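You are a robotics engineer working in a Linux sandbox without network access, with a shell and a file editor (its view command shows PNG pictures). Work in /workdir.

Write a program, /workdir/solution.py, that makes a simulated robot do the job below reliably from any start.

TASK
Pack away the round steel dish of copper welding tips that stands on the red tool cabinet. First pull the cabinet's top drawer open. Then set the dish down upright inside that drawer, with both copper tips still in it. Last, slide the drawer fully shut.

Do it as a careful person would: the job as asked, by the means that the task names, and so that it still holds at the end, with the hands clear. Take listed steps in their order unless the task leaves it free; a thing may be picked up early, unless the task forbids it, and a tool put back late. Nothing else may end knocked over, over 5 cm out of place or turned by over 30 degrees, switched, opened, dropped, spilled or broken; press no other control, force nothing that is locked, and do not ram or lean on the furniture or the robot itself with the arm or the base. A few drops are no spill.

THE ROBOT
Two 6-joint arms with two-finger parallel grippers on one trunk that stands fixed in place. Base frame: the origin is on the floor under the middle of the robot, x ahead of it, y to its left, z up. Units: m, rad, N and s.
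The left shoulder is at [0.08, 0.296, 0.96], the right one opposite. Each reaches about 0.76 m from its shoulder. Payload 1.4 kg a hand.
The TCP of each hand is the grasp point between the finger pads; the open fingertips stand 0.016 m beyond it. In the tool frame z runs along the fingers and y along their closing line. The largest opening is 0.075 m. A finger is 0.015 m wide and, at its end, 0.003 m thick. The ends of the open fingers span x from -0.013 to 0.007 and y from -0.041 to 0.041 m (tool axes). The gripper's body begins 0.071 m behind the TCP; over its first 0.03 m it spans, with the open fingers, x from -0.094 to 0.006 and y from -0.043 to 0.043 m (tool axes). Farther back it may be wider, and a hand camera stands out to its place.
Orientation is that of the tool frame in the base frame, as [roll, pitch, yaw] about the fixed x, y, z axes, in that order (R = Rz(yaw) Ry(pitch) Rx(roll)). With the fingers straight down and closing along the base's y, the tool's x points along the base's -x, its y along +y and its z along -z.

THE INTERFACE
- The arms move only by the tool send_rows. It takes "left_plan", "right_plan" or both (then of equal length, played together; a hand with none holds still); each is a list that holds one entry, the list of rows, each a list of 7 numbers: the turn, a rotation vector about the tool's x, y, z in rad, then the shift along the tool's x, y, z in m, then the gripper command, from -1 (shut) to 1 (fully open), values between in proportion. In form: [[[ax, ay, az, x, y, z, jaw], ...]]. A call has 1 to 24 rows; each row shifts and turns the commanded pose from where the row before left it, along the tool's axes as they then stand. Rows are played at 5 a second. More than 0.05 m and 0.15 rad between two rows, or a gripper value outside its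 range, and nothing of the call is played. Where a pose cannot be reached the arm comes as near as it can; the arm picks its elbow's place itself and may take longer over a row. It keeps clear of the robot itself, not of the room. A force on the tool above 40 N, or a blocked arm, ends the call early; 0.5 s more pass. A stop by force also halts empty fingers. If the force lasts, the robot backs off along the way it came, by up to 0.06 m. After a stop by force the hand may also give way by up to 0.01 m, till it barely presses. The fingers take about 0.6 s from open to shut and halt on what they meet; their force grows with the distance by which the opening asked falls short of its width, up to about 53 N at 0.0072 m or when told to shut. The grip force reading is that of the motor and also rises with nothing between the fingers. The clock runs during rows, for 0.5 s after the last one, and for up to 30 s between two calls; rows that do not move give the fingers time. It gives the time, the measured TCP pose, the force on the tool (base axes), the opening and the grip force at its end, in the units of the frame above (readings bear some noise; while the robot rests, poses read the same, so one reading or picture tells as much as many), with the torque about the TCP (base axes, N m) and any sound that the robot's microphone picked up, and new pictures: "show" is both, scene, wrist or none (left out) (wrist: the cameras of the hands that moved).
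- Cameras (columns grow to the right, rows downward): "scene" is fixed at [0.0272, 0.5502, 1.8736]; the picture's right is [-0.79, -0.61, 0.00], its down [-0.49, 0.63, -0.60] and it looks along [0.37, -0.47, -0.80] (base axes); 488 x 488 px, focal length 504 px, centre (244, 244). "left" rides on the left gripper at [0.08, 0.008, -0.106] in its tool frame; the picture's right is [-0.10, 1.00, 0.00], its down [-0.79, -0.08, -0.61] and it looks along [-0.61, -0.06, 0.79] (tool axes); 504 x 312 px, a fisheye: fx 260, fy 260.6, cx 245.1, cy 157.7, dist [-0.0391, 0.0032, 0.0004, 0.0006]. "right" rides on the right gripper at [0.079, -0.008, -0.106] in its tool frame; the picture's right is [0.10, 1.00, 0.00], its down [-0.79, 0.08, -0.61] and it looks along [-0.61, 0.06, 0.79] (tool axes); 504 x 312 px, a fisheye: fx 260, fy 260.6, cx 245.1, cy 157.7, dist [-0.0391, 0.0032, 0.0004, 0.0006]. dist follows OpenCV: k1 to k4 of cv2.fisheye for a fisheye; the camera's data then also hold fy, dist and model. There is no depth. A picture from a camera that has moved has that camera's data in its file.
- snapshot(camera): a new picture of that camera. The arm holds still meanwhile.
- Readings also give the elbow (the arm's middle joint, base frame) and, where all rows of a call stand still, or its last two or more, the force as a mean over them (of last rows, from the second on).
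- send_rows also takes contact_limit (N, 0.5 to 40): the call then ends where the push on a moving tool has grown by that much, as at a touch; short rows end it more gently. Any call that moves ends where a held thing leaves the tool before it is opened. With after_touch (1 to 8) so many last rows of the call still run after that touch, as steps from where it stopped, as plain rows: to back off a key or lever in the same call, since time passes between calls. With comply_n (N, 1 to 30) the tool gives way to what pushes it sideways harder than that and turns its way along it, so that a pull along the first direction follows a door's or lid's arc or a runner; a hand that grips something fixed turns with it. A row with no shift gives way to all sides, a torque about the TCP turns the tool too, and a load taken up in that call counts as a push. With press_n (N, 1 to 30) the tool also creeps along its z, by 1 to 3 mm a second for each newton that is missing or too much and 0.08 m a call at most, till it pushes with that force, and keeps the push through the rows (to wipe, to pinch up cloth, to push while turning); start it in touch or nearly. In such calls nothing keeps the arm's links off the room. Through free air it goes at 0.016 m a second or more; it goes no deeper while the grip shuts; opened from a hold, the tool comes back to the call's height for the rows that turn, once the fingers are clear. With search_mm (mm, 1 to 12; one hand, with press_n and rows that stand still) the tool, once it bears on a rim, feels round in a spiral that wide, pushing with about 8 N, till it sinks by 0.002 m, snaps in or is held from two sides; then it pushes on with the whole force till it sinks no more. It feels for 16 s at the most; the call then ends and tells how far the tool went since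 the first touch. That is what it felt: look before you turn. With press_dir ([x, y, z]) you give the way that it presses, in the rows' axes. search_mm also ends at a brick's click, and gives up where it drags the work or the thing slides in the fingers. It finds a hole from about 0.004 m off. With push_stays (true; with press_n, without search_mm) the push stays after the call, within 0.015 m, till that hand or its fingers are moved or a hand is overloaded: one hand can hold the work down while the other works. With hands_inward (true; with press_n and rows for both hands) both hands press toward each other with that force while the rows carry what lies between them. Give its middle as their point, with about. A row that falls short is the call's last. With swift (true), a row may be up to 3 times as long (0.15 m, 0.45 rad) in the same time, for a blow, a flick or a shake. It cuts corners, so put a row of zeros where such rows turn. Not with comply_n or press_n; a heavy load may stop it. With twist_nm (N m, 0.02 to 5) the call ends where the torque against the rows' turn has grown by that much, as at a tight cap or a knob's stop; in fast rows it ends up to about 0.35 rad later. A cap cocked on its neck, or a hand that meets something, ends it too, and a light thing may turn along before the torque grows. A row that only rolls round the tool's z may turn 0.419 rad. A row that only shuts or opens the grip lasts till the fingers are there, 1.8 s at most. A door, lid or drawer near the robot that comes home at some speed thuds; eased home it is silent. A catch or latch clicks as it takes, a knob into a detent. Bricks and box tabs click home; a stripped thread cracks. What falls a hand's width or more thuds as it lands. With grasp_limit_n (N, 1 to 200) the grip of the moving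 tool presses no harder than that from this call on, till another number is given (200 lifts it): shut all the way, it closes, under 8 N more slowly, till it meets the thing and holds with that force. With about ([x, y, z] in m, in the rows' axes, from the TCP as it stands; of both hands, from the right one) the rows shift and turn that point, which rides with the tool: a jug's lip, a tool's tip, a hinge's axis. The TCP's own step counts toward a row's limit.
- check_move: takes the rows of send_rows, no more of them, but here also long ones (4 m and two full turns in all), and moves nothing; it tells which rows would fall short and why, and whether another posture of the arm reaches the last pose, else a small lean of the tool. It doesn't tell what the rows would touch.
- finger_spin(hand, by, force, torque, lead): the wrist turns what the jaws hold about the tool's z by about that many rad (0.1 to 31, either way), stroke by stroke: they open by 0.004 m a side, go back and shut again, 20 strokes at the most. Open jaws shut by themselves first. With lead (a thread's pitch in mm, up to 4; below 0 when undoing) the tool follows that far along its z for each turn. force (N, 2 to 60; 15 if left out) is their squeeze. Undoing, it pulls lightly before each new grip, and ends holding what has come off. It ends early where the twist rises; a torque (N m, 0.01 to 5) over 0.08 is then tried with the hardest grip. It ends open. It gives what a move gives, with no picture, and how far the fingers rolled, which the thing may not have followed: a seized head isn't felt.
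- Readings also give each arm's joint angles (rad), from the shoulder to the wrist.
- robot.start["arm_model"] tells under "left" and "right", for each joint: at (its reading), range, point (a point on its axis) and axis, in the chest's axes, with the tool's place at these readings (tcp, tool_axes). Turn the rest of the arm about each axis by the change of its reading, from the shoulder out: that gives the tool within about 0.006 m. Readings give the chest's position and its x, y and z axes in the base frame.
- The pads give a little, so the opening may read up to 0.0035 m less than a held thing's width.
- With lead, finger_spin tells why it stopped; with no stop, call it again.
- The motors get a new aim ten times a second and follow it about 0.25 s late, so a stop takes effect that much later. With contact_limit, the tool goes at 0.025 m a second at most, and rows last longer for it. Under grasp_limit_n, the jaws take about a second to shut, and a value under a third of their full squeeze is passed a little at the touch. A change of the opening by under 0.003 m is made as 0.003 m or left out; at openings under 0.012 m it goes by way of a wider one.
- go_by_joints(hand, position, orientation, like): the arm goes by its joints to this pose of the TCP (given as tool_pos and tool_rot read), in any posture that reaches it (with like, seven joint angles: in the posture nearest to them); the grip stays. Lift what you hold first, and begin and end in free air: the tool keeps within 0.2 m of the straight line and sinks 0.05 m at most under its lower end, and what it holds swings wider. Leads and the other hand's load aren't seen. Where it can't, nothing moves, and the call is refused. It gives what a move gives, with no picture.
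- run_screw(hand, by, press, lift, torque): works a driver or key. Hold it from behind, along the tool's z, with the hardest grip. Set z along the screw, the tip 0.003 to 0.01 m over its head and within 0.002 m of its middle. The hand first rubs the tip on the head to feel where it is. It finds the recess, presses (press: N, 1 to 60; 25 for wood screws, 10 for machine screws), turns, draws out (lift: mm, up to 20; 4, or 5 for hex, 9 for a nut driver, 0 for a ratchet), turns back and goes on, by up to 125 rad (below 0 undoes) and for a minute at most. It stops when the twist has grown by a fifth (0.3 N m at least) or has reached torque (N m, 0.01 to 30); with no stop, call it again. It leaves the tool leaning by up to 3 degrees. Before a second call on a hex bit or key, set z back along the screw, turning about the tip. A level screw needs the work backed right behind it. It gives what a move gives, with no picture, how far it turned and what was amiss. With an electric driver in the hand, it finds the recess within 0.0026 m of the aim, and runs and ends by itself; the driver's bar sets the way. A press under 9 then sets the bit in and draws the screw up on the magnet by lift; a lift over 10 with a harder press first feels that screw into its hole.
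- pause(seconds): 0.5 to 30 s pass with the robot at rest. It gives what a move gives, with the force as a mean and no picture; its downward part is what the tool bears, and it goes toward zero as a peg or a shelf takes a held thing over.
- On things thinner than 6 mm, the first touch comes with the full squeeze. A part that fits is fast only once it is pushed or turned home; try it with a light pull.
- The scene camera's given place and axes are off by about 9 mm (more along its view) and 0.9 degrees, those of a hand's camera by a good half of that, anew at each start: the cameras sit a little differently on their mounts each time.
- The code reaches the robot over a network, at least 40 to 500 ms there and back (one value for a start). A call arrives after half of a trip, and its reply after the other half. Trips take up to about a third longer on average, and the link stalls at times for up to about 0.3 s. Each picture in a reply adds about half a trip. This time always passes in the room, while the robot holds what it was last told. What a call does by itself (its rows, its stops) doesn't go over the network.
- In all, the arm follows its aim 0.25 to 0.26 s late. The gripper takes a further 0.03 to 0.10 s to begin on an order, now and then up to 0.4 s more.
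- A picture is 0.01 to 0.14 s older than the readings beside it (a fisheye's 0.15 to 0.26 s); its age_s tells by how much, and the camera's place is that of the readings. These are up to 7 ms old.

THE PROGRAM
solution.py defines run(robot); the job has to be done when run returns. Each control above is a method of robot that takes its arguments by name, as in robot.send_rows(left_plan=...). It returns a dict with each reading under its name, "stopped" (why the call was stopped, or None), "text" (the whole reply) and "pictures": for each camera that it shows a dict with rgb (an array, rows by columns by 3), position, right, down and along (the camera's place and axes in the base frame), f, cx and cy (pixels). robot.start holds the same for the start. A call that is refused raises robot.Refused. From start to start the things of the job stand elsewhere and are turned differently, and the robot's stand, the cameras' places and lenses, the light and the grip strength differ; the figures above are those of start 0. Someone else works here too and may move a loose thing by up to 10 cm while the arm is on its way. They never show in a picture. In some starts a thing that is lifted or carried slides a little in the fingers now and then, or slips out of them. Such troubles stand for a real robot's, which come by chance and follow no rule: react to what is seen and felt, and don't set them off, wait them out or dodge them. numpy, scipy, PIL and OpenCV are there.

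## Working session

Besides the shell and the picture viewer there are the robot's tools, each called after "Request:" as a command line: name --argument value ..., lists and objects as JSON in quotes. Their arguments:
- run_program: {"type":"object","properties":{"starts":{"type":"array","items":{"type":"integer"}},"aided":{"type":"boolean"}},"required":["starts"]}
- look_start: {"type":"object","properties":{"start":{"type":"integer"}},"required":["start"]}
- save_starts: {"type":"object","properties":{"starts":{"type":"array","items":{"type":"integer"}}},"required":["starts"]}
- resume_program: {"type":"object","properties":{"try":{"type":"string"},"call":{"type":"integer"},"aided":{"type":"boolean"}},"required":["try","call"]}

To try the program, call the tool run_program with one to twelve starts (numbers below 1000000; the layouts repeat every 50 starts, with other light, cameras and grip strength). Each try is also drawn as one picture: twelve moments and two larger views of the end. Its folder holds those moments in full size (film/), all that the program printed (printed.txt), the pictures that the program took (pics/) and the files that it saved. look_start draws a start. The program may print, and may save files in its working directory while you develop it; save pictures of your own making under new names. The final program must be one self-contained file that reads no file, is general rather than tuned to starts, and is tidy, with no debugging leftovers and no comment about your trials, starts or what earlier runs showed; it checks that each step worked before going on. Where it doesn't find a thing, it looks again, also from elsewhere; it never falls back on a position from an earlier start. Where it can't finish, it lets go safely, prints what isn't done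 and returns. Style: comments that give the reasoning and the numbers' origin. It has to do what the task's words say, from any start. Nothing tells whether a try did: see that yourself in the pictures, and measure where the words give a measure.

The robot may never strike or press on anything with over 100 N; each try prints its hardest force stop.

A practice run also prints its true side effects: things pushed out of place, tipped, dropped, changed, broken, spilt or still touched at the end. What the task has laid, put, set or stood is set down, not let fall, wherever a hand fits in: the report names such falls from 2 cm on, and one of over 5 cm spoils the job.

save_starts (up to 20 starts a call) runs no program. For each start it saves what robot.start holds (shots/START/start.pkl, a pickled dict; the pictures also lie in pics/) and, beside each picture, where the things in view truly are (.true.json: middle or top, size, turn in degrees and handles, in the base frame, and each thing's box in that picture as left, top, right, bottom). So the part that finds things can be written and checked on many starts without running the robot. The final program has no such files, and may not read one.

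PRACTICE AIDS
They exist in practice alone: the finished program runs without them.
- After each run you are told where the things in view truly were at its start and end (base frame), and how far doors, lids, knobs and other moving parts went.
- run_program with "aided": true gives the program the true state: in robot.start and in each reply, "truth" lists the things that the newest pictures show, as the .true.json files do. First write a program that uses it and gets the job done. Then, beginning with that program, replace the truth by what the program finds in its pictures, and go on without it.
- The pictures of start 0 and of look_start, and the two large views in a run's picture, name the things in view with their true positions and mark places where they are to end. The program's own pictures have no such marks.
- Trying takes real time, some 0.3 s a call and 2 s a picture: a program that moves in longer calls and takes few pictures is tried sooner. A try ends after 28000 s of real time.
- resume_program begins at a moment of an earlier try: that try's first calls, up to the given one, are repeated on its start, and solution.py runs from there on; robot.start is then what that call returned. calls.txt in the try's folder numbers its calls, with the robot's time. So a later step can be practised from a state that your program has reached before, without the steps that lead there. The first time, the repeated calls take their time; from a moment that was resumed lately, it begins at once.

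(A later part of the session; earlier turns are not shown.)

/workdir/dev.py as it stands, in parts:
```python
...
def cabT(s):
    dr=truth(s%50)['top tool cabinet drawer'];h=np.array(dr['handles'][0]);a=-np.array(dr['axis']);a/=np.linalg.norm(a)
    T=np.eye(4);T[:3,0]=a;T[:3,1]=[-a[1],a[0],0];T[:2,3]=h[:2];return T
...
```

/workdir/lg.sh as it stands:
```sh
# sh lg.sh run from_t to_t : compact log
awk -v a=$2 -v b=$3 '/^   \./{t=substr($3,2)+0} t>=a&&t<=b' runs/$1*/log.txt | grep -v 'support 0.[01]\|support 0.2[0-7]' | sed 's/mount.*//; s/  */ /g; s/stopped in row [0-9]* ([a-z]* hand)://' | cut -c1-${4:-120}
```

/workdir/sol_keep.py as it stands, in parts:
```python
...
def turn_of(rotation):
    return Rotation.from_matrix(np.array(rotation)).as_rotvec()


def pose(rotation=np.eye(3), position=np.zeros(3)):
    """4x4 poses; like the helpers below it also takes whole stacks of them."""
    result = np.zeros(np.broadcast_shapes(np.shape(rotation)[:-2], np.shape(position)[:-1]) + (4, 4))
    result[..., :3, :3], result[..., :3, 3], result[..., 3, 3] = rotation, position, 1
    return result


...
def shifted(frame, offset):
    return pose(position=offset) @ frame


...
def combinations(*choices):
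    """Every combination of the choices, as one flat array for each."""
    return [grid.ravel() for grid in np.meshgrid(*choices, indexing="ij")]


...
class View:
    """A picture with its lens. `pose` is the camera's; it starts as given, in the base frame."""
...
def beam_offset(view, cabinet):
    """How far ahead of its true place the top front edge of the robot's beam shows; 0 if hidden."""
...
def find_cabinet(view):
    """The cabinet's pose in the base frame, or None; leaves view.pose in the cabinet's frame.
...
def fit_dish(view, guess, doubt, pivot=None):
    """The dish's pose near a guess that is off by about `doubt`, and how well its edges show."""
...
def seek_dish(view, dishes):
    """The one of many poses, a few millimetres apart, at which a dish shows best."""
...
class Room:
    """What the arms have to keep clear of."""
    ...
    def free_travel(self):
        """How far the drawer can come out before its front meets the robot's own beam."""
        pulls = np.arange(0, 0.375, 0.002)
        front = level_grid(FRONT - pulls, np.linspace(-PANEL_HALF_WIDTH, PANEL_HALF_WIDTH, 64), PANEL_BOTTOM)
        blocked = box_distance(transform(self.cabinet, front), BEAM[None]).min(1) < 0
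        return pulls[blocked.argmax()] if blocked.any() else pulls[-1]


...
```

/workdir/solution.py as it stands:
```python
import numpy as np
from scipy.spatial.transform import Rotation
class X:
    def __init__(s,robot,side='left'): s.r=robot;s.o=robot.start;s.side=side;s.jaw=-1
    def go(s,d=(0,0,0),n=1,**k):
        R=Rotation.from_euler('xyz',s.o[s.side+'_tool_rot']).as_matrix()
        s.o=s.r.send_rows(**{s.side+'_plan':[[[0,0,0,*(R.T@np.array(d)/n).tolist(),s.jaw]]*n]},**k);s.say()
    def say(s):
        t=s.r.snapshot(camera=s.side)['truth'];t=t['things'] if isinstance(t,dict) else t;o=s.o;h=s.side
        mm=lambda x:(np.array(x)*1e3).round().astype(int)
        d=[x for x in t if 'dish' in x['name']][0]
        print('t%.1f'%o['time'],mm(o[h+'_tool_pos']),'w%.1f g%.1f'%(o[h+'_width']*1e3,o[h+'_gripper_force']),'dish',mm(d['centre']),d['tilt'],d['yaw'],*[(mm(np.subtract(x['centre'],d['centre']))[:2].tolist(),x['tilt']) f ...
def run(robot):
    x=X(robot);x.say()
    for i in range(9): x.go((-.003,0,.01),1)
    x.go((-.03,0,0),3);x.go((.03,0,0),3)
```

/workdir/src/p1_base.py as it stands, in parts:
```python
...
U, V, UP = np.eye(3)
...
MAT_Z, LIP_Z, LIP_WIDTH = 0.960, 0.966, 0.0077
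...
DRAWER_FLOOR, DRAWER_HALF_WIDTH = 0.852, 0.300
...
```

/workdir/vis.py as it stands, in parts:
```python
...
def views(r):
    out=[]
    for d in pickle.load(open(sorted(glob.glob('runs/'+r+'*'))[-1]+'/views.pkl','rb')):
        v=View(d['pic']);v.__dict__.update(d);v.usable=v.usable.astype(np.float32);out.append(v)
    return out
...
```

```bash
cd /workdir && cp sol_keep.py solution.py; cat > t14.py <<'E'
from vis import *
import re
exec(open('src/p3_arm.py').read())
for d in sorted(sum((glob.glob('runs/%s*'%r) for r in sys.argv[1:]),[])):
    s=int(d.split('start')[1]);x=pickle.load(open(d+'/views.pkl','rb'))[3];v=View(x['pic']);C=find_cabinet(v);b=beam_offset(v,C);T=cabT(s)
    C2=shifted(C,-.8*b*U);L=open(d+'/log.txt').read();e=re.findall(r'locate #\d+ (\w)\w+ True.*?pos (\[.*?\])',L)
    print(s,'err',((C-T)[:2,3]*1e3).round(),'yaw%.1f'%np.degrees(turn_of(C[:3,:3]@T[:3,:3].T)[2]),'beam %d'%(b*1e3),'free',*[int(Room(c,[]).free_travel()*1e3) for c in (T,C,C2)],'arm',e[1][1],[x[1] for x in e if x[0]!=e[0][0]][:1])
E
python3 t14.py 024 031; sh lg.sh 031_start121 30 75 120 | grep 'locate\|fit'; grep -m3 -o 'left.*mount.*' runs/031_start121/log.txt; python3 vis.py 031_start121 2 1.3 8 9 10 13
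```

```text
102 err [-1. -0.] yaw0.5 beam 0 free 374 374 374 arm [  2  -9 -11] ['[-7  1 -2]']
104 err [ 5. -2.] yaw0.3 beam 2 free 374 374 374 arm [-3 -2 -9] ['[ 3  1 -1]']
106 err [ 40. -52.] yaw-0.6 beam 10 free 332 374 374 arm [-19 -53  -8] ['[-14 -29  17]']
107 err [ 6. 10.] yaw-0.5 beam 4 free 280 290 284 arm [ 0 15 -1] ['[ 12  -1 -17]']
110 err [ 23. -13.] yaw0.1 beam 28 free 374 374 374 arm [-10  -1  -5] ['[-15  -6   0]']
112 err [11.  7.] yaw-0.8 beam 12 free 374 374 374 arm [ 13  -2 -27] ['[2 4 2]']
114 err [-18. -12.] yaw0.5 beam -25 free 374 374 374 arm [-13  -9   0] ['[ -8   0 -10]']
120 err [13.  3.] yaw-0.4 beam 16 free 230 250 232 arm [ 12   0 -24] ['[  1   3 -12]']
121 err [-11. -44.] yaw0.4 beam -25 free 280 264 294 arm [-25 -27  -2] ['[-22  -5  11]']
122 err [ 33. -42.] yaw-0.1 beam 28 free 280 326 294 arm [-24 -43 -21] ['[-28 -30  -5]']
123 err [ -3. -32.] yaw0.4 beam -11 free 280 276 290 arm [-20 -21  -9] ['[-15 -16 -10]']
124 err [ 26. -10.] yaw-0.7 beam 0 free 230 268 268 arm [ 18 -20 -20] ['[ 13 -15  -6]']
125 err [0. 8.] yaw-0.1 beam -3 free 280 280 286 arm [ 7 12 -4] ['[ 8 -5  1]']
126 err [-19. -13.] yaw1.5 beam -21 free 280 250 276 arm [-21   6   7] ['[-11   1  -5]']
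127 err [-10.  -8.] yaw0.8 beam -17 free 280 264 286 arm [0 6 0] ['[-4 -2 -1]']
128 err [ 16. -23.] yaw-0.2 beam 16 free 230 254 236 arm [-21  -5   4] ['[-15 -11   4]']
129 err [-2. 10.] yaw-0.3 beam -3 free 374 374 374 arm [-1 20  2] ['[ 9  4 -2]']
130 err [-19.   6.] yaw0.0 beam -7 free 332 304 314 arm [-8 18 -5] ['[-7 10 -8]']
131 err [-14.  13.] yaw0.7 beam 0 free 230 210 210 arm [-12  35  10] ['[-2 16  1]']
133 err [ -4. -13.] yaw-0.1 beam -3 free 280 276 280 arm [ -7  -8 -16] ['[-12  -4   6]']
locate #7 left True 118 rot [-1.4 1.1 -1.2] pos [-22 -5 11] 
fit_dish #7 [111 28 964] tilt [-1.4 1.5] support 0.42
locate #8 left True 109 rot [-1. 1.1 -1.6] pos [-22 -7 10] 
fit_dish #8 [118 26 964] tilt [-0.8 1.8] support 0.39
locate #9 left True 104 rot [-0.8 0.9 -1.9] pos [-20 -9 7] 
fit_dish #9 [126 25 962] tilt [-0.2 2.3] support 0.42
fit_dish #10 [ 116 33 1005] tilt [-0.7 3.6] support 0.50
fit_dish #10 [ 117 29 1002] tilt [-0. 4.7] support 0.48
locate #10 left True 88 rot [-0.6 1.1 -2. ] pos [-20 -12 6] 
fit_dish #11 [-87 1 994] tilt [-1.9 -0.2] support 0.54
fit_dish #11 [-87 1 994] tilt [-2.1 0.1] support 0.53
locate #11 left False 9 rot [-0.6 1.1 -2. ] pos [-20 -12 6] 
fit_dish #12 [-95 1 936] tilt [ 0.7 -0.1] support 0.55
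fit_dish #12 [-96 1 937] tilt [0.1 0.3] support 0.54
locate #12 left False 27 rot [-0.6 1.1 -2. ] pos [-20 -12 6] 
fit_dish #13 [-95 -5 869] tilt [0.6 0.2] support 0.53
fit_dish #13 [-95 -6 868] tilt [0.6 0.6] support 0.53
locate #13 left False 11 rot [-0.6 1.1 -2. ] pos [-20 -12 6] 
left True 118 rot [-1.4  1.1 -1.2] pos [-22  -5  11] mount [-11.6  -3.3  -0.4]
left True 109 rot [-1.   1.1 -1.6] pos [-22  -7  10] mount [-11.2  -3.1  -1.2]
left True 104 rot [-0.8  0.9 -1.9] pos [-20  -9   7] mount [-11.2  -3.1  -1.2]
```

View /workdir/pics/z.png

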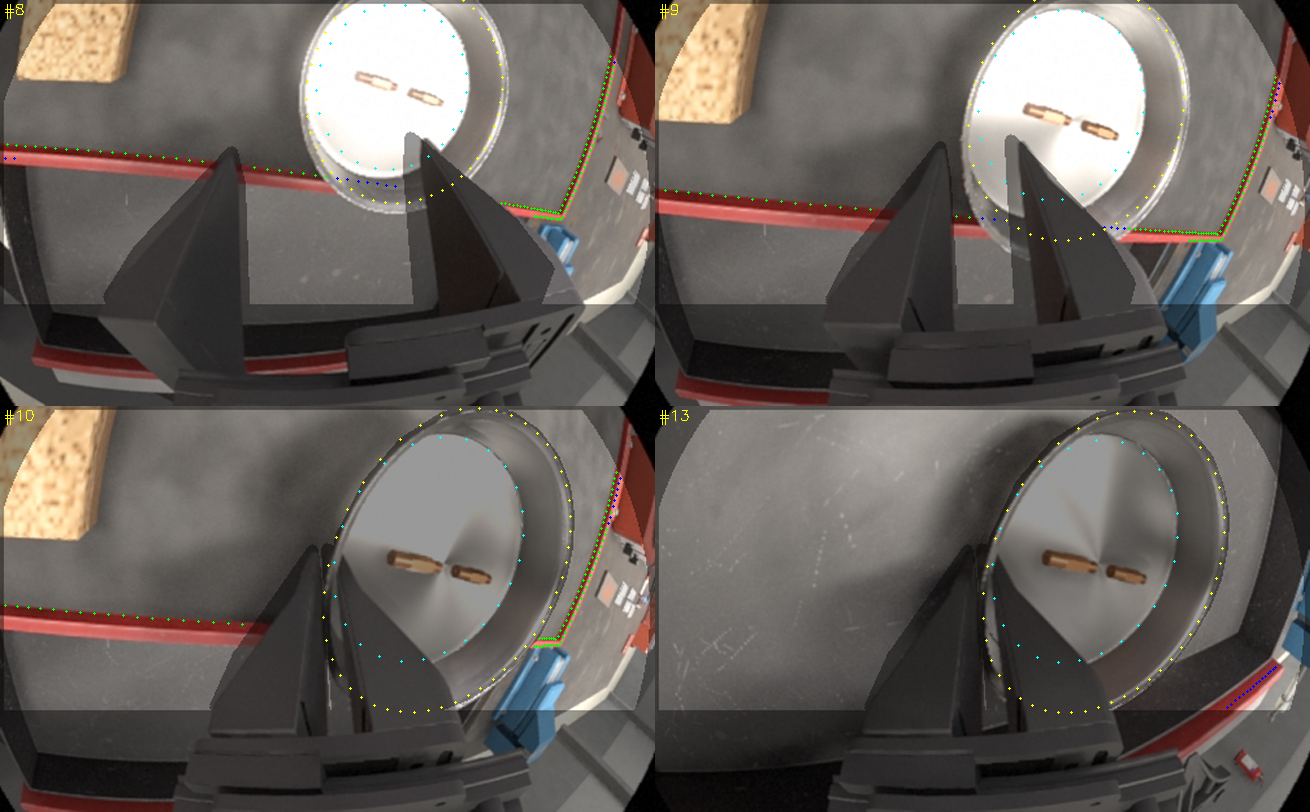

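```bash
cd /workdir && cat > t15.py <<'E'
from vis import *
for d in sorted(sum((glob.glob('runs/%s*'%r) for r in sys.argv[1:]),[])):
    o=[]
    for v in views(d[5:]):
        if v.fits and v.fisheye is not None and v.opening>.02:
            old,s=max(v.fits,key=lambda f:f[1])
            if s<.34: continue
            z0=MAT_Z if old[2,3]>.92 else DRAWER_FLOOR;p=old[:3,3];ray=(v.pose[:3,3]-p-.03*UP);ray/=ray[2]
            a,b,c=combinations(np.arange(-.016,.017,.002),np.arange(-.016,.017,.002),np.arange(-.024,.025,.003))
            g=seek_dish(v,pose(position=p+np.c_[a,b,0*a]+(c+z0-p[2])[:,None]*ray))
            new,s2=fit_dish(v,g,[.02,.02,.001,.004,.004,.004])
            o.append('%+d>%+d(%+d)'%((p[2]-z0)*1e3,(new[2,3]-z0)*1e3,(s2-s)*100))
    print(d[-3:],*o)
E
(python3 t15.py 024 027 > o0.txt &  python3 t15.py 031 > o1.txt; wait); cat o0.txt o1.txt
```

```text
102 +1>+1(+0) -1>-1(+0) -1>-1(+0) +2>+3(+0) +1>+1(+0)
104 +4>+5(+2) +3>+4(+1) +1>+2(+0) +1>+2(+0)
106 +1>+9(+5) +3>+13(+13) +6>+10(+5) +2>+6(+9) +2>+3(+0)
107 +5>+7(+4) +5>+7(+4) +2>+3(+1) +5>+7(+2) +1>+3(+0)
110 +1>+2(+0) +2>+3(+0) -1>-1(+0) +1>+1(+0)
112 +3>+3(+0) +4>+5(+1) -1>-1(+0) +1>+1(+0)
114 +2>+3(+1) +2>+3(+1) +0>+0(+0) +1>+2(+0)
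120 +0>+0(+0) +0>+0(+0) -1>-2(+0) +0>+0(+4)
107 -4>-4(+0) -4>-4(+1) -4>-5(+1) -1>+0(+4)
110 +3>+4(+0) +5>+5(+1) +4>+5(+1) +2>+2(+0)
117 +2>+3(+0) +1>+1(+0) +2>+2(+0) +1>+1(+0)
119 +3>+5(+1) +3>+4(+1) +2>+2(+0) +3>+4(+1)
132 +3>+8(+5) +4>+5(+2) +0>+0(+0) +0>+1(+0)
143 +2>+3(+0) -1>-1(+0) -2>-2(+0) +2>-24(+3)
121 +4>+22(+14) +3>+21(+22) +2>+14(+12) +5>+19(+16)
122 +2>+2(+0) +1>+2(+0) -3>-3(+0) +0>+0(+0)
123 +1>+1(+0) +3>+3(+0) +0>+0(+0) +1>+1(+0)
124 +3>+4(+2) +2>+4(+1) +2>+2(+0) +0>+1(+0)
125 +0>+0(+0) +1>+1(+0) +0>+0(+0) +1>+4(+6)
126 +5>+6(+2) +2>+3(+0) +2>+2(+0) +0>+1(+4)
127 +4>+5(+2) +3>+4(+1) +2>+2(+0) +4>+5(+1) +3>+4(+0) +3>+3(+1) +0>+0(+0) +0>+2(+5)
128 +1>+1(+0) +4>+6(+1) +0>+0(+0) +0>+1(-1)
129 +0>-1(+0) -1>-1(+0) -3>-4(+1) +2>+2(+0)
130 +1>+3(+0) +2>+3(+0) -1>+0(+0) +0>+1(+0)
131 +0>+0(+0) +0>+1(+0) -2>-2(+0) +2>+2(+0)
133 +3>+4(+0) +2>+2(+0) +2>+3(+1) +2>+4(+0) +1>+1(+0) +2>+3(+1) +1>+1(+0) +0>+1(+0)
```

```bash
cd /workdir && cat mk.sh ed.py && wc -l src/*.py && cat src/p1_base.py
```

```text
cd /workdir; cat src/p1_base.py src/p2_vision.py src/p3_arm.py src/p4_job.py > solution.py; [ "$1" = final ] || cat src/p9_debug.py >> solution.py; python3 -c "import solution"
def sub(f,a,b):
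    f={1:'src/p1_base.py',2:'src/p2_vision.py',3:'src/p3_arm.py',4:'src/p4_job.py',9:'src/p9_debug.py'}[f]
    s=open(f).read();assert s.count(a)==1,(f,a,s.count(a));open(f,'w').write(s.replace(a,b))
def between(f,a,b,new):
    "replace from the start of a up to (not including) b"
    f={1:'src/p1_base.py',2:'src/p2_vision.py',3:'src/p3_arm.py',4:'src/p4_job.py',9:'src/p9_debug.py'}[f]
    s=open(f).read();assert s.count(a)==1,(f,a,s.count(a));i=s.index(a);j=s.index(b,i+1) if b else len(s);open(f,'w').write(s[:i]+new+s[j:])
   24 src/e1.py
   18 src/e2.py
   13 src/e3.py
  123 src/p1_base.py
  356 src/p2_vision.py
  314 src/p3_arm.py
  415 src/p4_job.py
   64 src/p9_debug.py
   77 src/x_core.py
 1404 total
"""Pack the steel dish of copper tips away in the top drawer of the red tool cabinet.

The scene camera finds the cabinet and the dish. One hand pinches the drawer's pull from above
and below and draws it out. The hand that reaches the dish best pinches its wall, carries it low
over the drawer and sets it down by feel. Then the drawer is eased shut.

The hands lie up to 2 cm and 6 degrees from where they are read, so before each fine move the
hand's own camera measures its pose against the cabinet's edges.

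Places are given in the cabinet's frame: the origin is on the floor under the middle of the shut
top pull, u runs into the cabinet, v along its front to the left, z up. Units: m, rad, N.
"""
import itertools

import cv2
import numpy as np
from scipy.optimize import least_squares
from scipy.spatial.transform import Rotation

U, V, UP = np.eye(3)

# The cabinet's build, measured by fitting boxes to its edges in pictures from many sides.
FRONT, BACK, HALF_WIDTH = 0.033, 0.490, 0.339
MAT_Z, LIP_Z, LIP_WIDTH = 0.960, 0.966, 0.0077
PULL_FRONT, PULL_HALF_LENGTH = -0.002, 0.290
PULL_BOTTOM, PULL_TOP = 0.9005, 0.9237
PULL_Z = (PULL_BOTTOM + PULL_TOP) / 2
DRAWER_PITCH = 0.0935                       # from one pull to the next
PANEL_BACK, PANEL_HALF_WIDTH = 0.050, 0.315  # the drawer's red front panel
PANEL_BOTTOM, PANEL_TOP = 0.835, 0.926
DRAWER_FLOOR, DRAWER_HALF_WIDTH = 0.852, 0.300
SLOT_TOP = 0.930                            # upper edge of the hole that the drawer runs in
BLOCK_HEIGHT = 0.030                        # the cork sanding block that shares the mat

# The dish, measured the same way; heights count from the underside of its foot.
RIM_RADIUS, RIM_Z = 0.0735, 0.0405
BOWL_RADIUS, BOWL_Z = 0.060, 0.014
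FOOT_RADIUS = 0.042
WALL_FLARE = np.radians(18)
TIP_RADIUS = 0.004

FULL_OPENING = 0.075


class Trouble(Exception):
    """A step cannot be finished; the message says why."""


def unit(vector):
    vector = np.asarray(vector, float)
    return vector / np.maximum(np.linalg.norm(vector, axis=-1, keepdims=True), 1e-12)


def turn(rotation_vector):
    vectors = np.array(rotation_vector, float)
    return Rotation.from_rotvec(vectors.reshape(-1, 3)).as_matrix().reshape(vectors.shape + (3,))


def turn_of(rotation):
    return Rotation.from_matrix(np.array(rotation)).as_rotvec()


def pose(rotation=np.eye(3), position=np.zeros(3)):
    """4x4 poses; like the helpers below it also takes whole stacks of them."""
    result = np.zeros(np.broadcast_shapes(np.shape(rotation)[:-2], np.shape(position)[:-1]) + (4, 4))
    result[..., :3, :3], result[..., :3, 3], result[..., 3, 3] = rotation, position, 1
    return result


def inverse(frame):
    back = np.swapaxes(frame[..., :3, :3], -1, -2)
    return pose(back, -(back @ frame[..., :3, 3:])[..., 0])


def shifted(frame, offset):
    return pose(position=offset) @ frame


def backed_off(tool, gap):
    """The tool drawn back along its fingers."""
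    return tool @ pose(position=[0, 0, -gap])


def distance(first, second):
    return np.linalg.norm((first - second)[:3, 3])


def transform(frame, points):
    return np.asarray(points) @ np.swapaxes(frame[..., :3, :3], -1, -2) + frame[..., None, :3, 3]


def nudged(frame, change, pivot):
    """The frame turned about the pivot by change[:3], then shifted by change[3:]."""
    rotation = turn(change[..., :3])
    return pose(rotation, pivot - rotation @ pivot + change[..., 3:]) @ frame


def combinations(*choices):
    """Every combination of the choices, as one flat array for each."""
    return [grid.ravel() for grid in np.meshgrid(*choices, indexing="ij")]


def ramp(value, low, high):
    return np.clip((value - low) / (high - low), 0, 1)


def ring(radius, height, count):
    """Points on a level circle, and the circle's direction at each."""
    angle = np.linspace(0, 2 * np.pi, count, endpoint=False)
    outward = np.c_[np.cos(angle), np.sin(angle), 0 * angle]
    return outward * radius + UP * height, np.cross(UP, outward)


def box(u, v, z):
    """An upright box as its lowest and highest corner."""
    return np.sort([u, v, z], axis=1).T


# The robot's cross beam and mast in the base frame, measured in the scene camera's pictures.
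BEAM = box((-0.16, 0.16), (-0.43, 0.43), (0, 0.85))
MAST = box((-0.12, 0.03), (-0.05, 0.05), (0, 2))
```

```bash
cd /workdir && cat src/p2_vision.py
```

```text
# ---------------------------------------------------------------------------------------------
# Seeing
# ---------------------------------------------------------------------------------------------

def redness(rgb):
    """Over 0.15 for the cabinet's paint, lit or shaded; about 0 for grey, beige, cork and orange."""
    red, green, blue = np.moveaxis(rgb, -1, 0)
    return (red - green - np.abs(green - blue)) / (red + green + blue + 30)


class View:
    """A picture with its lens. `pose` is the camera's; it starts as given, in the base frame."""

    def __init__(self, picture):
        self.rgb = np.asarray(picture["rgb"], np.float32)
        self.focal = np.array([picture["f"], picture.get("fy", picture["f"])])
        self.centre = np.array([picture["cx"], picture["cy"]]) - 0.5
        self.fisheye = np.asarray(picture["dist"]) if picture.get("model") == "fisheye" else None
        axes = np.c_[picture["right"], picture["down"], picture["along"]]
        self.pose = pose(turn(turn_of(axes)), picture["position"])
        self.usable = np.zeros(self.rgb.shape[:2], np.float32)
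        self.usable[3:-3, 3:-3] = 1
        if self.fisheye is not None:
            rows, columns = np.indices(self.usable.shape)      # black beyond about 1 rad
            self.usable *= np.hypot(columns - self.centre[0], rows - self.centre[1]) < 0.98 * self.focal[0]

    def project(self, points, camera=None):
        local = transform(inverse(self.pose if camera is None else camera), points)
        across, ahead = local[..., :2], local[..., 2:]
        if self.fisheye is None:
            return self.centre + self.focal * across / np.maximum(ahead, 1e-3)
        radius = np.linalg.norm(across, axis=-1, keepdims=True) + 1e-12
        angle = np.arctan2(radius, ahead)
        angle = angle * np.polyval([*self.fisheye[::-1], 1], angle ** 2)
        return self.centre + self.focal * across * angle / radius

    @staticmethod
    def sample(image, pixels):
        """The image's values at an array (rows, columns, 2) of pixels; zero outside it."""
        return cv2.remap(image, np.clip(pixels, -9, 9999).astype(np.float32), None, cv2.INTER_LINEAR)

    def shows(self, points):
        return self.sample(self.usable, self.project(points)[None])[0] > 0.99

    def hide(self, points, border):
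        """Leave out the part of the picture that the points span, and a border in pixels."""
        hull = cv2.convexHull(self.project(points).astype(np.int32))
        cv2.fillConvexPoly(self.usable, hull, 0)
        cv2.polylines(self.usable, [hull], True, 0, 2 * border)

    def edge_directions(self):
        """Each pixel's edge direction as a double angle, so that dark-to-light counts like
        light-to-dark (steel shows both). Its length levels off above the picture's grain, which
        makes it all but independent of exposure."""
        smooth = cv2.GaussianBlur(np.sqrt(self.rgb + 4), (0, 0), 0.7)
        dx, dy = cv2.Sobel(smooth, -1, 1, 0), cv2.Sobel(smooth, -1, 0, 1)
        xx, yy, xy = (dx * dx).sum(2), (dy * dy).sum(2), (dx * dy).sum(2)
        grain = 8 * np.percentile(xx + yy, 30) + 10
        return (np.dstack([xx - yy, 2 * xy]) * (self.usable / (xx + yy + grain))[..., None]).astype(np.float32)

    def edge_support(self, directions, points, tangents, cameras):
        """For each camera pose and point: 1 where an edge runs along the tangent, -1 across it."""
        pixels = self.project(points, cameras)
        x, y = np.moveaxis(unit(self.project(points + 0.001 * tangents, cameras) - pixels), -1, 0)
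        seen = self.sample(directions, pixels)
        return seen[..., 0] * (y * y - x * x) - seen[..., 1] * 2 * x * y


def climb(score, directions, spread, blurs):
    """The small change that scores best: each round tries many changes, then narrows in on the
    best tenth, with the edges blurred less from round to round."""
    noise = np.random.default_rng(0).normal(size=(len(blurs), 600, len(spread)))
    middle, shape = np.zeros(len(spread)), np.diag(spread)
    for blur, scatter in zip(blurs, noise):
        changes = middle + scatter @ shape.T
        scores = score(cv2.GaussianBlur(directions, (0, 0), blur), changes)
        best = np.argsort(-scores)[:60]
        middle = changes[best].mean(0)
        shape = np.linalg.cholesky(np.cov(changes[best].T) + 1e-12 * np.eye(len(spread)))
    return middle, scores[best].mean()


# The outline of one finger as its camera sees it, in tool axes, with y counted from the pad:
# the pad's slanted edge and the two straight stretches of the finger's back.
FINGER_EDGES = [([-0.016, 0, 0.006], [-0.0395, 0, -0.030]),
                ([0.006, 0.0012, 0.012], [0.006, 0.005, -0.008]),
                ([0.006, 0.006, -0.014], [0.006, 0.017, -0.040])]
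FINGER_CORNERS = [[0.006, 0, 0.016], [-0.010, 0, 0.015], [-0.075, 0, -0.080],
                  [0.006, 0.020, -0.042], [0.006, 0.023, -0.060], [-0.060, 0.023, -0.080]]


def on_finger(points, side, opening):
    return (np.asarray(points) + [0, opening / 2, 0]) * [1, side, 1]


def fit_camera_mount(view, directions, nominal):
    """Where a hand's camera sits on the tool (up to 1 cm off the given place), from the outline
    of the fully open fingers."""
    lines = np.array([np.linspace(*on_finger(edge, side, FULL_OPENING), 8)
                      for side in (-1, 1) for edge in FINGER_EDGES])
    tangents = np.repeat(unit(lines[:, -1] - lines[:, 0]), 8, axis=0)
    spread = np.array([0.004, 0.003, 0.005])

    def score(edges, shifts):
        support = view.edge_support(edges, lines.reshape(-1, 3), tangents, shifted(nominal, shifts))
        return support.mean(1) - 0.002 * ((shifts / spread) ** 2).sum(1)

    return shifted(nominal, climb(score, directions, spread, [2, 2, 1.5, 1.5, 1, 1, 1])[0])


def hide_gripper(view, tool, opening):
    for side in (-1, 1):
        view.hide(transform(tool, on_finger(FINGER_CORNERS, side, opening)), 4)
    view.usable[int(0.75 * len(view.usable)):] = 0      # the finger rails fill the lowest quarter


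OTHER, RED, MIRROR = range(3)


def cabinet_parts(opened):
    """The cabinet as boxes with their paint. Shaded steel mirrors the red, so it proves nothing."""
    width, depth, lip = (-HALF_WIDTH, HALF_WIDTH), (FRONT, BACK), (0.95, LIP_Z)
    inner = HALF_WIDTH - LIP_WIDTH
    parts = [(box(depth, width, (0.2, 0.955)), RED),
             (box((FRONT + LIP_WIDTH, BACK - LIP_WIDTH), (-inner, inner), (0.95, MAT_Z)), OTHER),
             (box((FRONT, FRONT + LIP_WIDTH), width, lip), RED),
             (box((BACK - LIP_WIDTH, BACK), width, lip), RED),
             (box(depth, (inner, HALF_WIDTH), lip), RED),
             (box(depth, (-inner, -HALF_WIDTH), lip), RED)]
    length = (-PULL_HALF_LENGTH, PULL_HALF_LENGTH)
    for offset, plate in ((opened * U, OTHER), (DRAWER_PITCH * UP, MIRROR), (2 * DRAWER_PITCH * UP, MIRROR)):
        parts += [(box((PULL_FRONT + 0.001, FRONT), length, (PULL_TOP - 0.003, PULL_TOP)) - offset, plate),
                  (box((PULL_FRONT, PULL_FRONT + 0.003), length, (PULL_BOTTOM, PULL_TOP)) - offset, OTHER)]
    if opened > 0.03:
        panel = (-PANEL_HALF_WIDTH, PANEL_HALF_WIDTH)
        out = (PANEL_BACK - opened, FRONT)
        parts += [(box((FRONT, PANEL_BACK), panel, (PANEL_BOTTOM, PANEL_TOP)) - opened * U, RED),
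                  (box((FRONT - 0.0005, FRONT), panel, (PANEL_BOTTOM, SLOT_TOP)), OTHER),
                  (box(out, panel, (PANEL_BOTTOM, PANEL_TOP - 0.001)), MIRROR)]
    boxes, paints = zip(*parts)
    return np.array(boxes), np.array(paints)


def first_hits(boxes, eye, rays):
    """How far each ray goes before it meets a box (inf if never), and which box that is."""
    with np.errstate(divide="ignore", invalid="ignore"):
        planes = (boxes - eye) / rays[:, None, None]
    enter, leave = planes.min(2).max(2), planes.max(2).min(2)
    enter = np.where((enter <= leave) & (enter > 0), enter, np.inf)
    return enter.min(1), enter.argmin(1)


def paint_edges(view, opened):
    """Points in view where the red paint should end, and the way to the red side in the picture."""
    boxes, paints = cabinet_parts(opened)
    points, tangents = [], []
    for (low, high), axis, corner in itertools.product(boxes, range(3), itertools.product((0, 1), (0, 1))):
        count = int((high - low)[axis] / 0.009)
        if count > 1:
            share = np.insert(np.tile(corner, (count, 1)).astype(float), axis, (np.arange(count) + 0.5) / count, 1)
            points.append(low + share * (high - low))
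            tangents.append(np.tile(np.eye(3)[axis], (count, 1)))
    points, tangents = np.vstack(points), np.vstack(tangents)
    eye = view.pose[:3, 3]
    rays = unit(points - eye)
    beside = unit(np.cross(rays, tangents))
    sides = []
    for sign in (1, -1):
        depth, part = first_hits(boxes, eye, rays + sign * 0.0003 * beside)
        sides.append(np.where(np.isfinite(depth), paints[part], OTHER))
    keep = (sides[0] + sides[1] == RED + OTHER) & view.shows(points)
    keep &= first_hits(boxes, eye, rays)[0] > np.linalg.norm(points - eye, axis=1) - 0.001
    points, tangents, to_red = points[keep], tangents[keep], (beside * (sides[0] - sides[1])[:, None])[keep]
    pixels = view.project(points)
    normals = unit(view.project(points + 0.001 * tangents) - pixels) @ [[0, 1], [-1, 0]]
    facing = ((view.project(points + 0.001 * to_red) - pixels) * normals).sum(1, keepdims=True)
    return points, normals * np.sign(facing)


def match_paint_edges(view, opened, reach):
    """Seek each expected edge within `reach` pixels; gives points, normals and the pixels found."""
    points, normals = paint_edges(view, opened)
    if not len(points):
        return points, normals, normals
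    steps = np.arange(-reach - 2, reach + 2.1, 0.25)
    across = view.project(points)[:, None] + steps[:, None] * normals[:, None]
    colours = view.sample(view.rgb, across)
    red, usable = np.clip(redness(colours), 0, 0.25), view.sample(view.usable, across)
    # Redness 2 pixels to either side says that it is the edge, the colour's slope says where.
    is_edge = ramp(red[:, 16:] - red[:, :-16], 0.05, 0.13) * (red[:, :-16] < 0.1) * usable[:, 16:] * usable[:, :-16]
    strength = is_edge * np.linalg.norm(colours[:, 11:-5] - colours[:, 5:-11], axis=2)
    found = strength.max(1) > 4
    pixels = across[np.arange(len(points)), 8 + strength.argmax(1)]
    return points[found], normals[found], pixels[found]


def fit_to_cabinet(view, opened, pivot, doubt, reaches):
    """Correct view.pose till the cabinet's edges lie on the picture's. `doubt` is how far off it
    may be (three turns about the pivot, three shifts). Gives the number of points that agree."""
    # A seventh unknown takes up the pixel or so by which blur spreads the red.
    guess, change, doubt, agreeing = view.pose, np.zeros(7), np.r_[doubt, 0.5], 0
    for reach in reaches:
        points, normals, pixels = match_paint_edges(view, opened, reach)
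        if len(points) < 8:
            view.pose = guess
            return 0
        tolerance = max(reach / 5, 0.7)

        def misses(change):
            return ((view.project(points, nudged(guess, change[:6], pivot)) - pixels) * normals).sum(1) - change[6]

        def costs(change):
            # Far misses are other things' edges and count for little. Neighbours on an edge err
            # together, so four of them weigh as one.
            miss = misses(change) / tolerance
            return np.r_[np.sign(miss) * np.sqrt(np.log1p(miss ** 2) / 4), change / doubt]

        change = least_squares(costs, change, x_scale=doubt, max_nfev=40).x
        view.pose = nudged(guess, change[:6], pivot)
        agreeing = int((np.abs(misses(change)) < 1.2).sum())
    return agreeing


def level_grid(us, vs, z):
    return np.dstack([*np.meshgrid(us, vs, indexing="ij"), np.full((len(us), len(vs)), z)])


def beam_offset(view, cabinet):
    """How far ahead of its true place the top front edge of the robot's beam shows; 0 if hidden."""
    offsets = np.arange(-0.06, 0.06, 0.002)
    pixels = view.project(level_grid(BEAM[1, 0] + offsets, np.linspace(-0.4, 0.4, 81), BEAM[1, 2]), cabinet @ view.pose)
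    shown = view.sample(view.usable, pixels).min(0) > 0.99
    if shown.sum() < 25:
        return 0
    shade = np.log(view.sample(view.rgb.mean(2), pixels)[:, shown] + 10)
    step = np.abs(np.median(shade[4:] - shade[:-4], axis=1))
    first = np.argmax(step > 0.08)      # the even top varies by 3 % at most
    return offsets[2 + first + step[first:first + 4].argmax()] if first else 0


def find_cabinet(view):
    """The cabinet's pose in the base frame, or None; leaves view.pose in the cabinet's frame.

    Its top is a thin red frame round a dark mat, with the bright pull on the robot's side."""
    cell = 0.006
    grey = view.rgb.mean(2) / np.percentile(view.rgb.mean(2), 90)
    red = ramp(redness(view.rgb), 0.06, 0.2).astype(np.float32)
    dark = ((1 - ramp(grey, 0.5, 0.7)) * (1 - red) - 0.6).astype(np.float32)
    bright = (ramp(grey, 0.4, 0.9) - 0.5).astype(np.float32)

    u, v, _ = np.moveaxis(level_grid(np.arange(-0.012, 0.5, cell), np.arange(-0.348, 0.35, cell), 0), -1, 0)
    inset = np.minimum(np.minimum(u - FRONT, BACK - u), HALF_WIDTH - np.abs(v))
    frame = 1.0 * (np.abs(inset - 0.004) < 0.009) - (np.abs(inset - 0.028) < 0.009)
    pull = (np.abs(u - 0.009) < 0.009) & (np.abs(v) < PULL_HALF_LENGTH)
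    patterns = [(red, LIP_Z, frame), (dark, LIP_Z, 0.05 * (inset > 0.015)), (bright, PULL_TOP, 0.5 * pull)]

    us, vs = np.arange(0.15, 1.5, cell), np.arange(-1.1, 1.1, cell)     # all that the arms can reach
    guesses = []
    for yaw in np.radians(np.arange(-120, 121, 2.5)):
        heading = pose(turn(yaw * UP))
        pixels = {z: view.project(level_grid(us, vs, z), inverse(heading) @ view.pose) for z in (LIP_Z, PULL_TOP)}
        score = sum(cv2.matchTemplate(view.sample(image, pixels[z]), pattern.astype(np.float32), cv2.TM_CCORR)
                    for image, z, pattern in patterns)
        row, column = np.unravel_index(score.argmax(), score.shape)
        guesses.append((score.max(), heading @ pose(position=[us[row] - u[0, 0], vs[column] - v[0, 0], 0])))
    given = view.pose
    view.pose = inverse(max(guesses, key=lambda guess: guess[0])[1]) @ given
    # The scene camera's given tilt and height are trusted: one corner alone tells neither.
    doubt = [0.005, 0.005, 0.04, 0.03, 0.03, 0.002] if view.fisheye is None else [0.04, 0.04, 0.1, 0.05, 0.05, 0.012]
    if fit_to_cabinet(view, 0, view.pose[:3, 3], doubt, [12, 8, 5, 3]) < 45:
        return None
    heading = turn(turn_of(given[:3, :3] @ view.pose[:3, :3].T) * UP)
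    return pose(heading, (given[:3, 3] - heading @ view.pose[:3, 3]) * [1, 1, 0])


def dish_support(view, directions, dishes):
    """How well the edges of the rim and of the bowl's floor show for each of the dish poses."""
    cameras = inverse(dishes) @ view.pose
    rim, rim_tangents = ring(RIM_RADIUS, RIM_Z, 48)
    floor, floor_tangents = ring(BOWL_RADIUS, BOWL_Z, 24)
    sight = cameras[:, None, :3, 3] - floor
    over_rim = floor + sight * (RIM_Z - BOWL_Z) / np.maximum(sight[..., 2:], 1e-3)
    in_sight = np.linalg.norm(over_rim[..., :2], axis=-1) < RIM_RADIUS - 0.003
    support = (view.edge_support(directions, rim, rim_tangents, cameras).sum(1)
               + (view.edge_support(directions, floor, floor_tangents, cameras) * in_sight).sum(1)) / 60
    # Seen edge-on, the rim would fit any straight line.
    return support * ramp(unit(cameras[:, :3, 3] - RIM_Z * UP)[:, 2], 0.1, 0.28)


def fit_dish(view, guess, doubt, pivot=None):
    """The dish's pose near a guess that is off by about `doubt`, and how well its edges show."""
    pivot = guess[:3, 3] if pivot is None else pivot
    doubt = np.asarray(doubt)

    def score(edges, changes):
        return dish_support(view, edges, nudged(guess, changes, pivot)) - 0.004 * ((changes / doubt) ** 2).sum(1)

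    blur = view.focal[0] * doubt[3:].max() / distance(view.pose, guess) / 2
    change, support = climb(score, view.edge_directions(), doubt, np.geomspace(np.clip(blur, 1, 5), 1, 12))
    return nudged(guess, change, pivot), support


def seek_dish(view, dishes):
    """The one of many poses, a few millimetres apart, at which a dish shows best."""
    depth = np.linalg.norm(view.pose[:3, 3] - dishes[:, :3, 3].mean(0))
    directions = cv2.GaussianBlur(view.edge_directions(), (0, 0), np.clip(view.focal[0] * 0.0015 / depth, 1, 2))
    directions -= cv2.GaussianBlur(directions, (0, 0), 8)       # or clutter would fit everywhere
    batches = np.array_split(dishes, len(dishes) // 1000 + 1)
    return dishes[np.concatenate([dish_support(view, directions, batch) for batch in batches]).argmax()]


def standing_poses(u_range, v_range, z):
    return pose(position=level_grid(np.arange(*u_range, 0.004), np.arange(*v_range, 0.004), z).reshape(-1, 3))


def fit_swung_dish(view, guess, pivot):
    """Like fit_dish, for a dish that may have swung by 20 degrees or so about the pivot."""
    doubt = np.array([0.1, 0.1, 0.1, 0.004, 0.004, 0.004])
    swings = np.random.default_rng(0).normal(size=(20000, 6)) * [0.2, 0.2, 0.1, 0.003, 0.003, 0.003]
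    kept = fit_dish(view, guess, doubt, pivot)
    swung = fit_dish(view, seek_dish(view, nudged(guess, swings, pivot)), doubt / 2, pivot)
    return swung if swung[1] > kept[1] + 0.03 else kept


def seen_opening(view):
    """How far the top drawer stands out, by the line where its bright pull meets the red front."""
    us = np.arange(-0.40, 0.07, 0.001)
    colours = view.sample(view.rgb, view.project(level_grid(us, np.linspace(-0.27, 0.27, 55), PULL_TOP)))
    red = ramp(redness(colours), 0.04, 0.15)
    steel = ramp(colours.mean(2) / np.percentile(view.rgb.mean(2), 90), 0.3, 1) * (1 - red)
    scores = [(steel[row - 30:row].mean(0) * red[row:row + 12].mean(0)).sum() for row in range(30, len(us) - 12)]
    return FRONT - us[30 + np.argmax(scores)]


def orange_patches(view, centre, size, cell):
    """The cork- or copper-coloured patches in a level rectangle, each as an array of points."""
    grid = centre + level_grid(*(np.arange(-side / 2, side / 2, cell) for side in size), 0)
    pixels = view.project(grid)
    colours, shown = view.sample(view.rgb, pixels), view.sample(view.usable, pixels) > 0.99
    if not shown.any():
        return []
    grey = np.median(colours[shown], axis=0) + 1        # mat and steel give the camera's colour cast
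    red, green, blue = np.moveaxis(colours * grey.mean() / grey, -1, 0)
    orange = (red - blue > 0.12 * (red + green + blue + 60)) & (green - blue > 0.25 * (red - blue)) & (red > green)
    count, labels = cv2.connectedComponents(cv2.medianBlur((orange & shown).astype(np.uint8), 3))
    return [grid[labels == label] for label in range(1, count)]


def count_tips(view, dish):
    """The copper tips on the dish's floor. Each shows 80 to 200 square millimetres."""
    centre = dish[:3, 3] + (BOWL_Z + TIP_RADIUS) * UP
    foreshortening = unit(view.pose[:3, 3] - centre)[2]
    areas = [len(patch) * foreshortening for patch in orange_patches(view, centre, (0.13, 0.13), 0.001)
             if np.linalg.norm(patch.mean(0) - centre) < BOWL_RADIUS + 0.002]       # the wall mirrors them
    return sum(int(area > 50) + int(area > 235) for area in areas)
```

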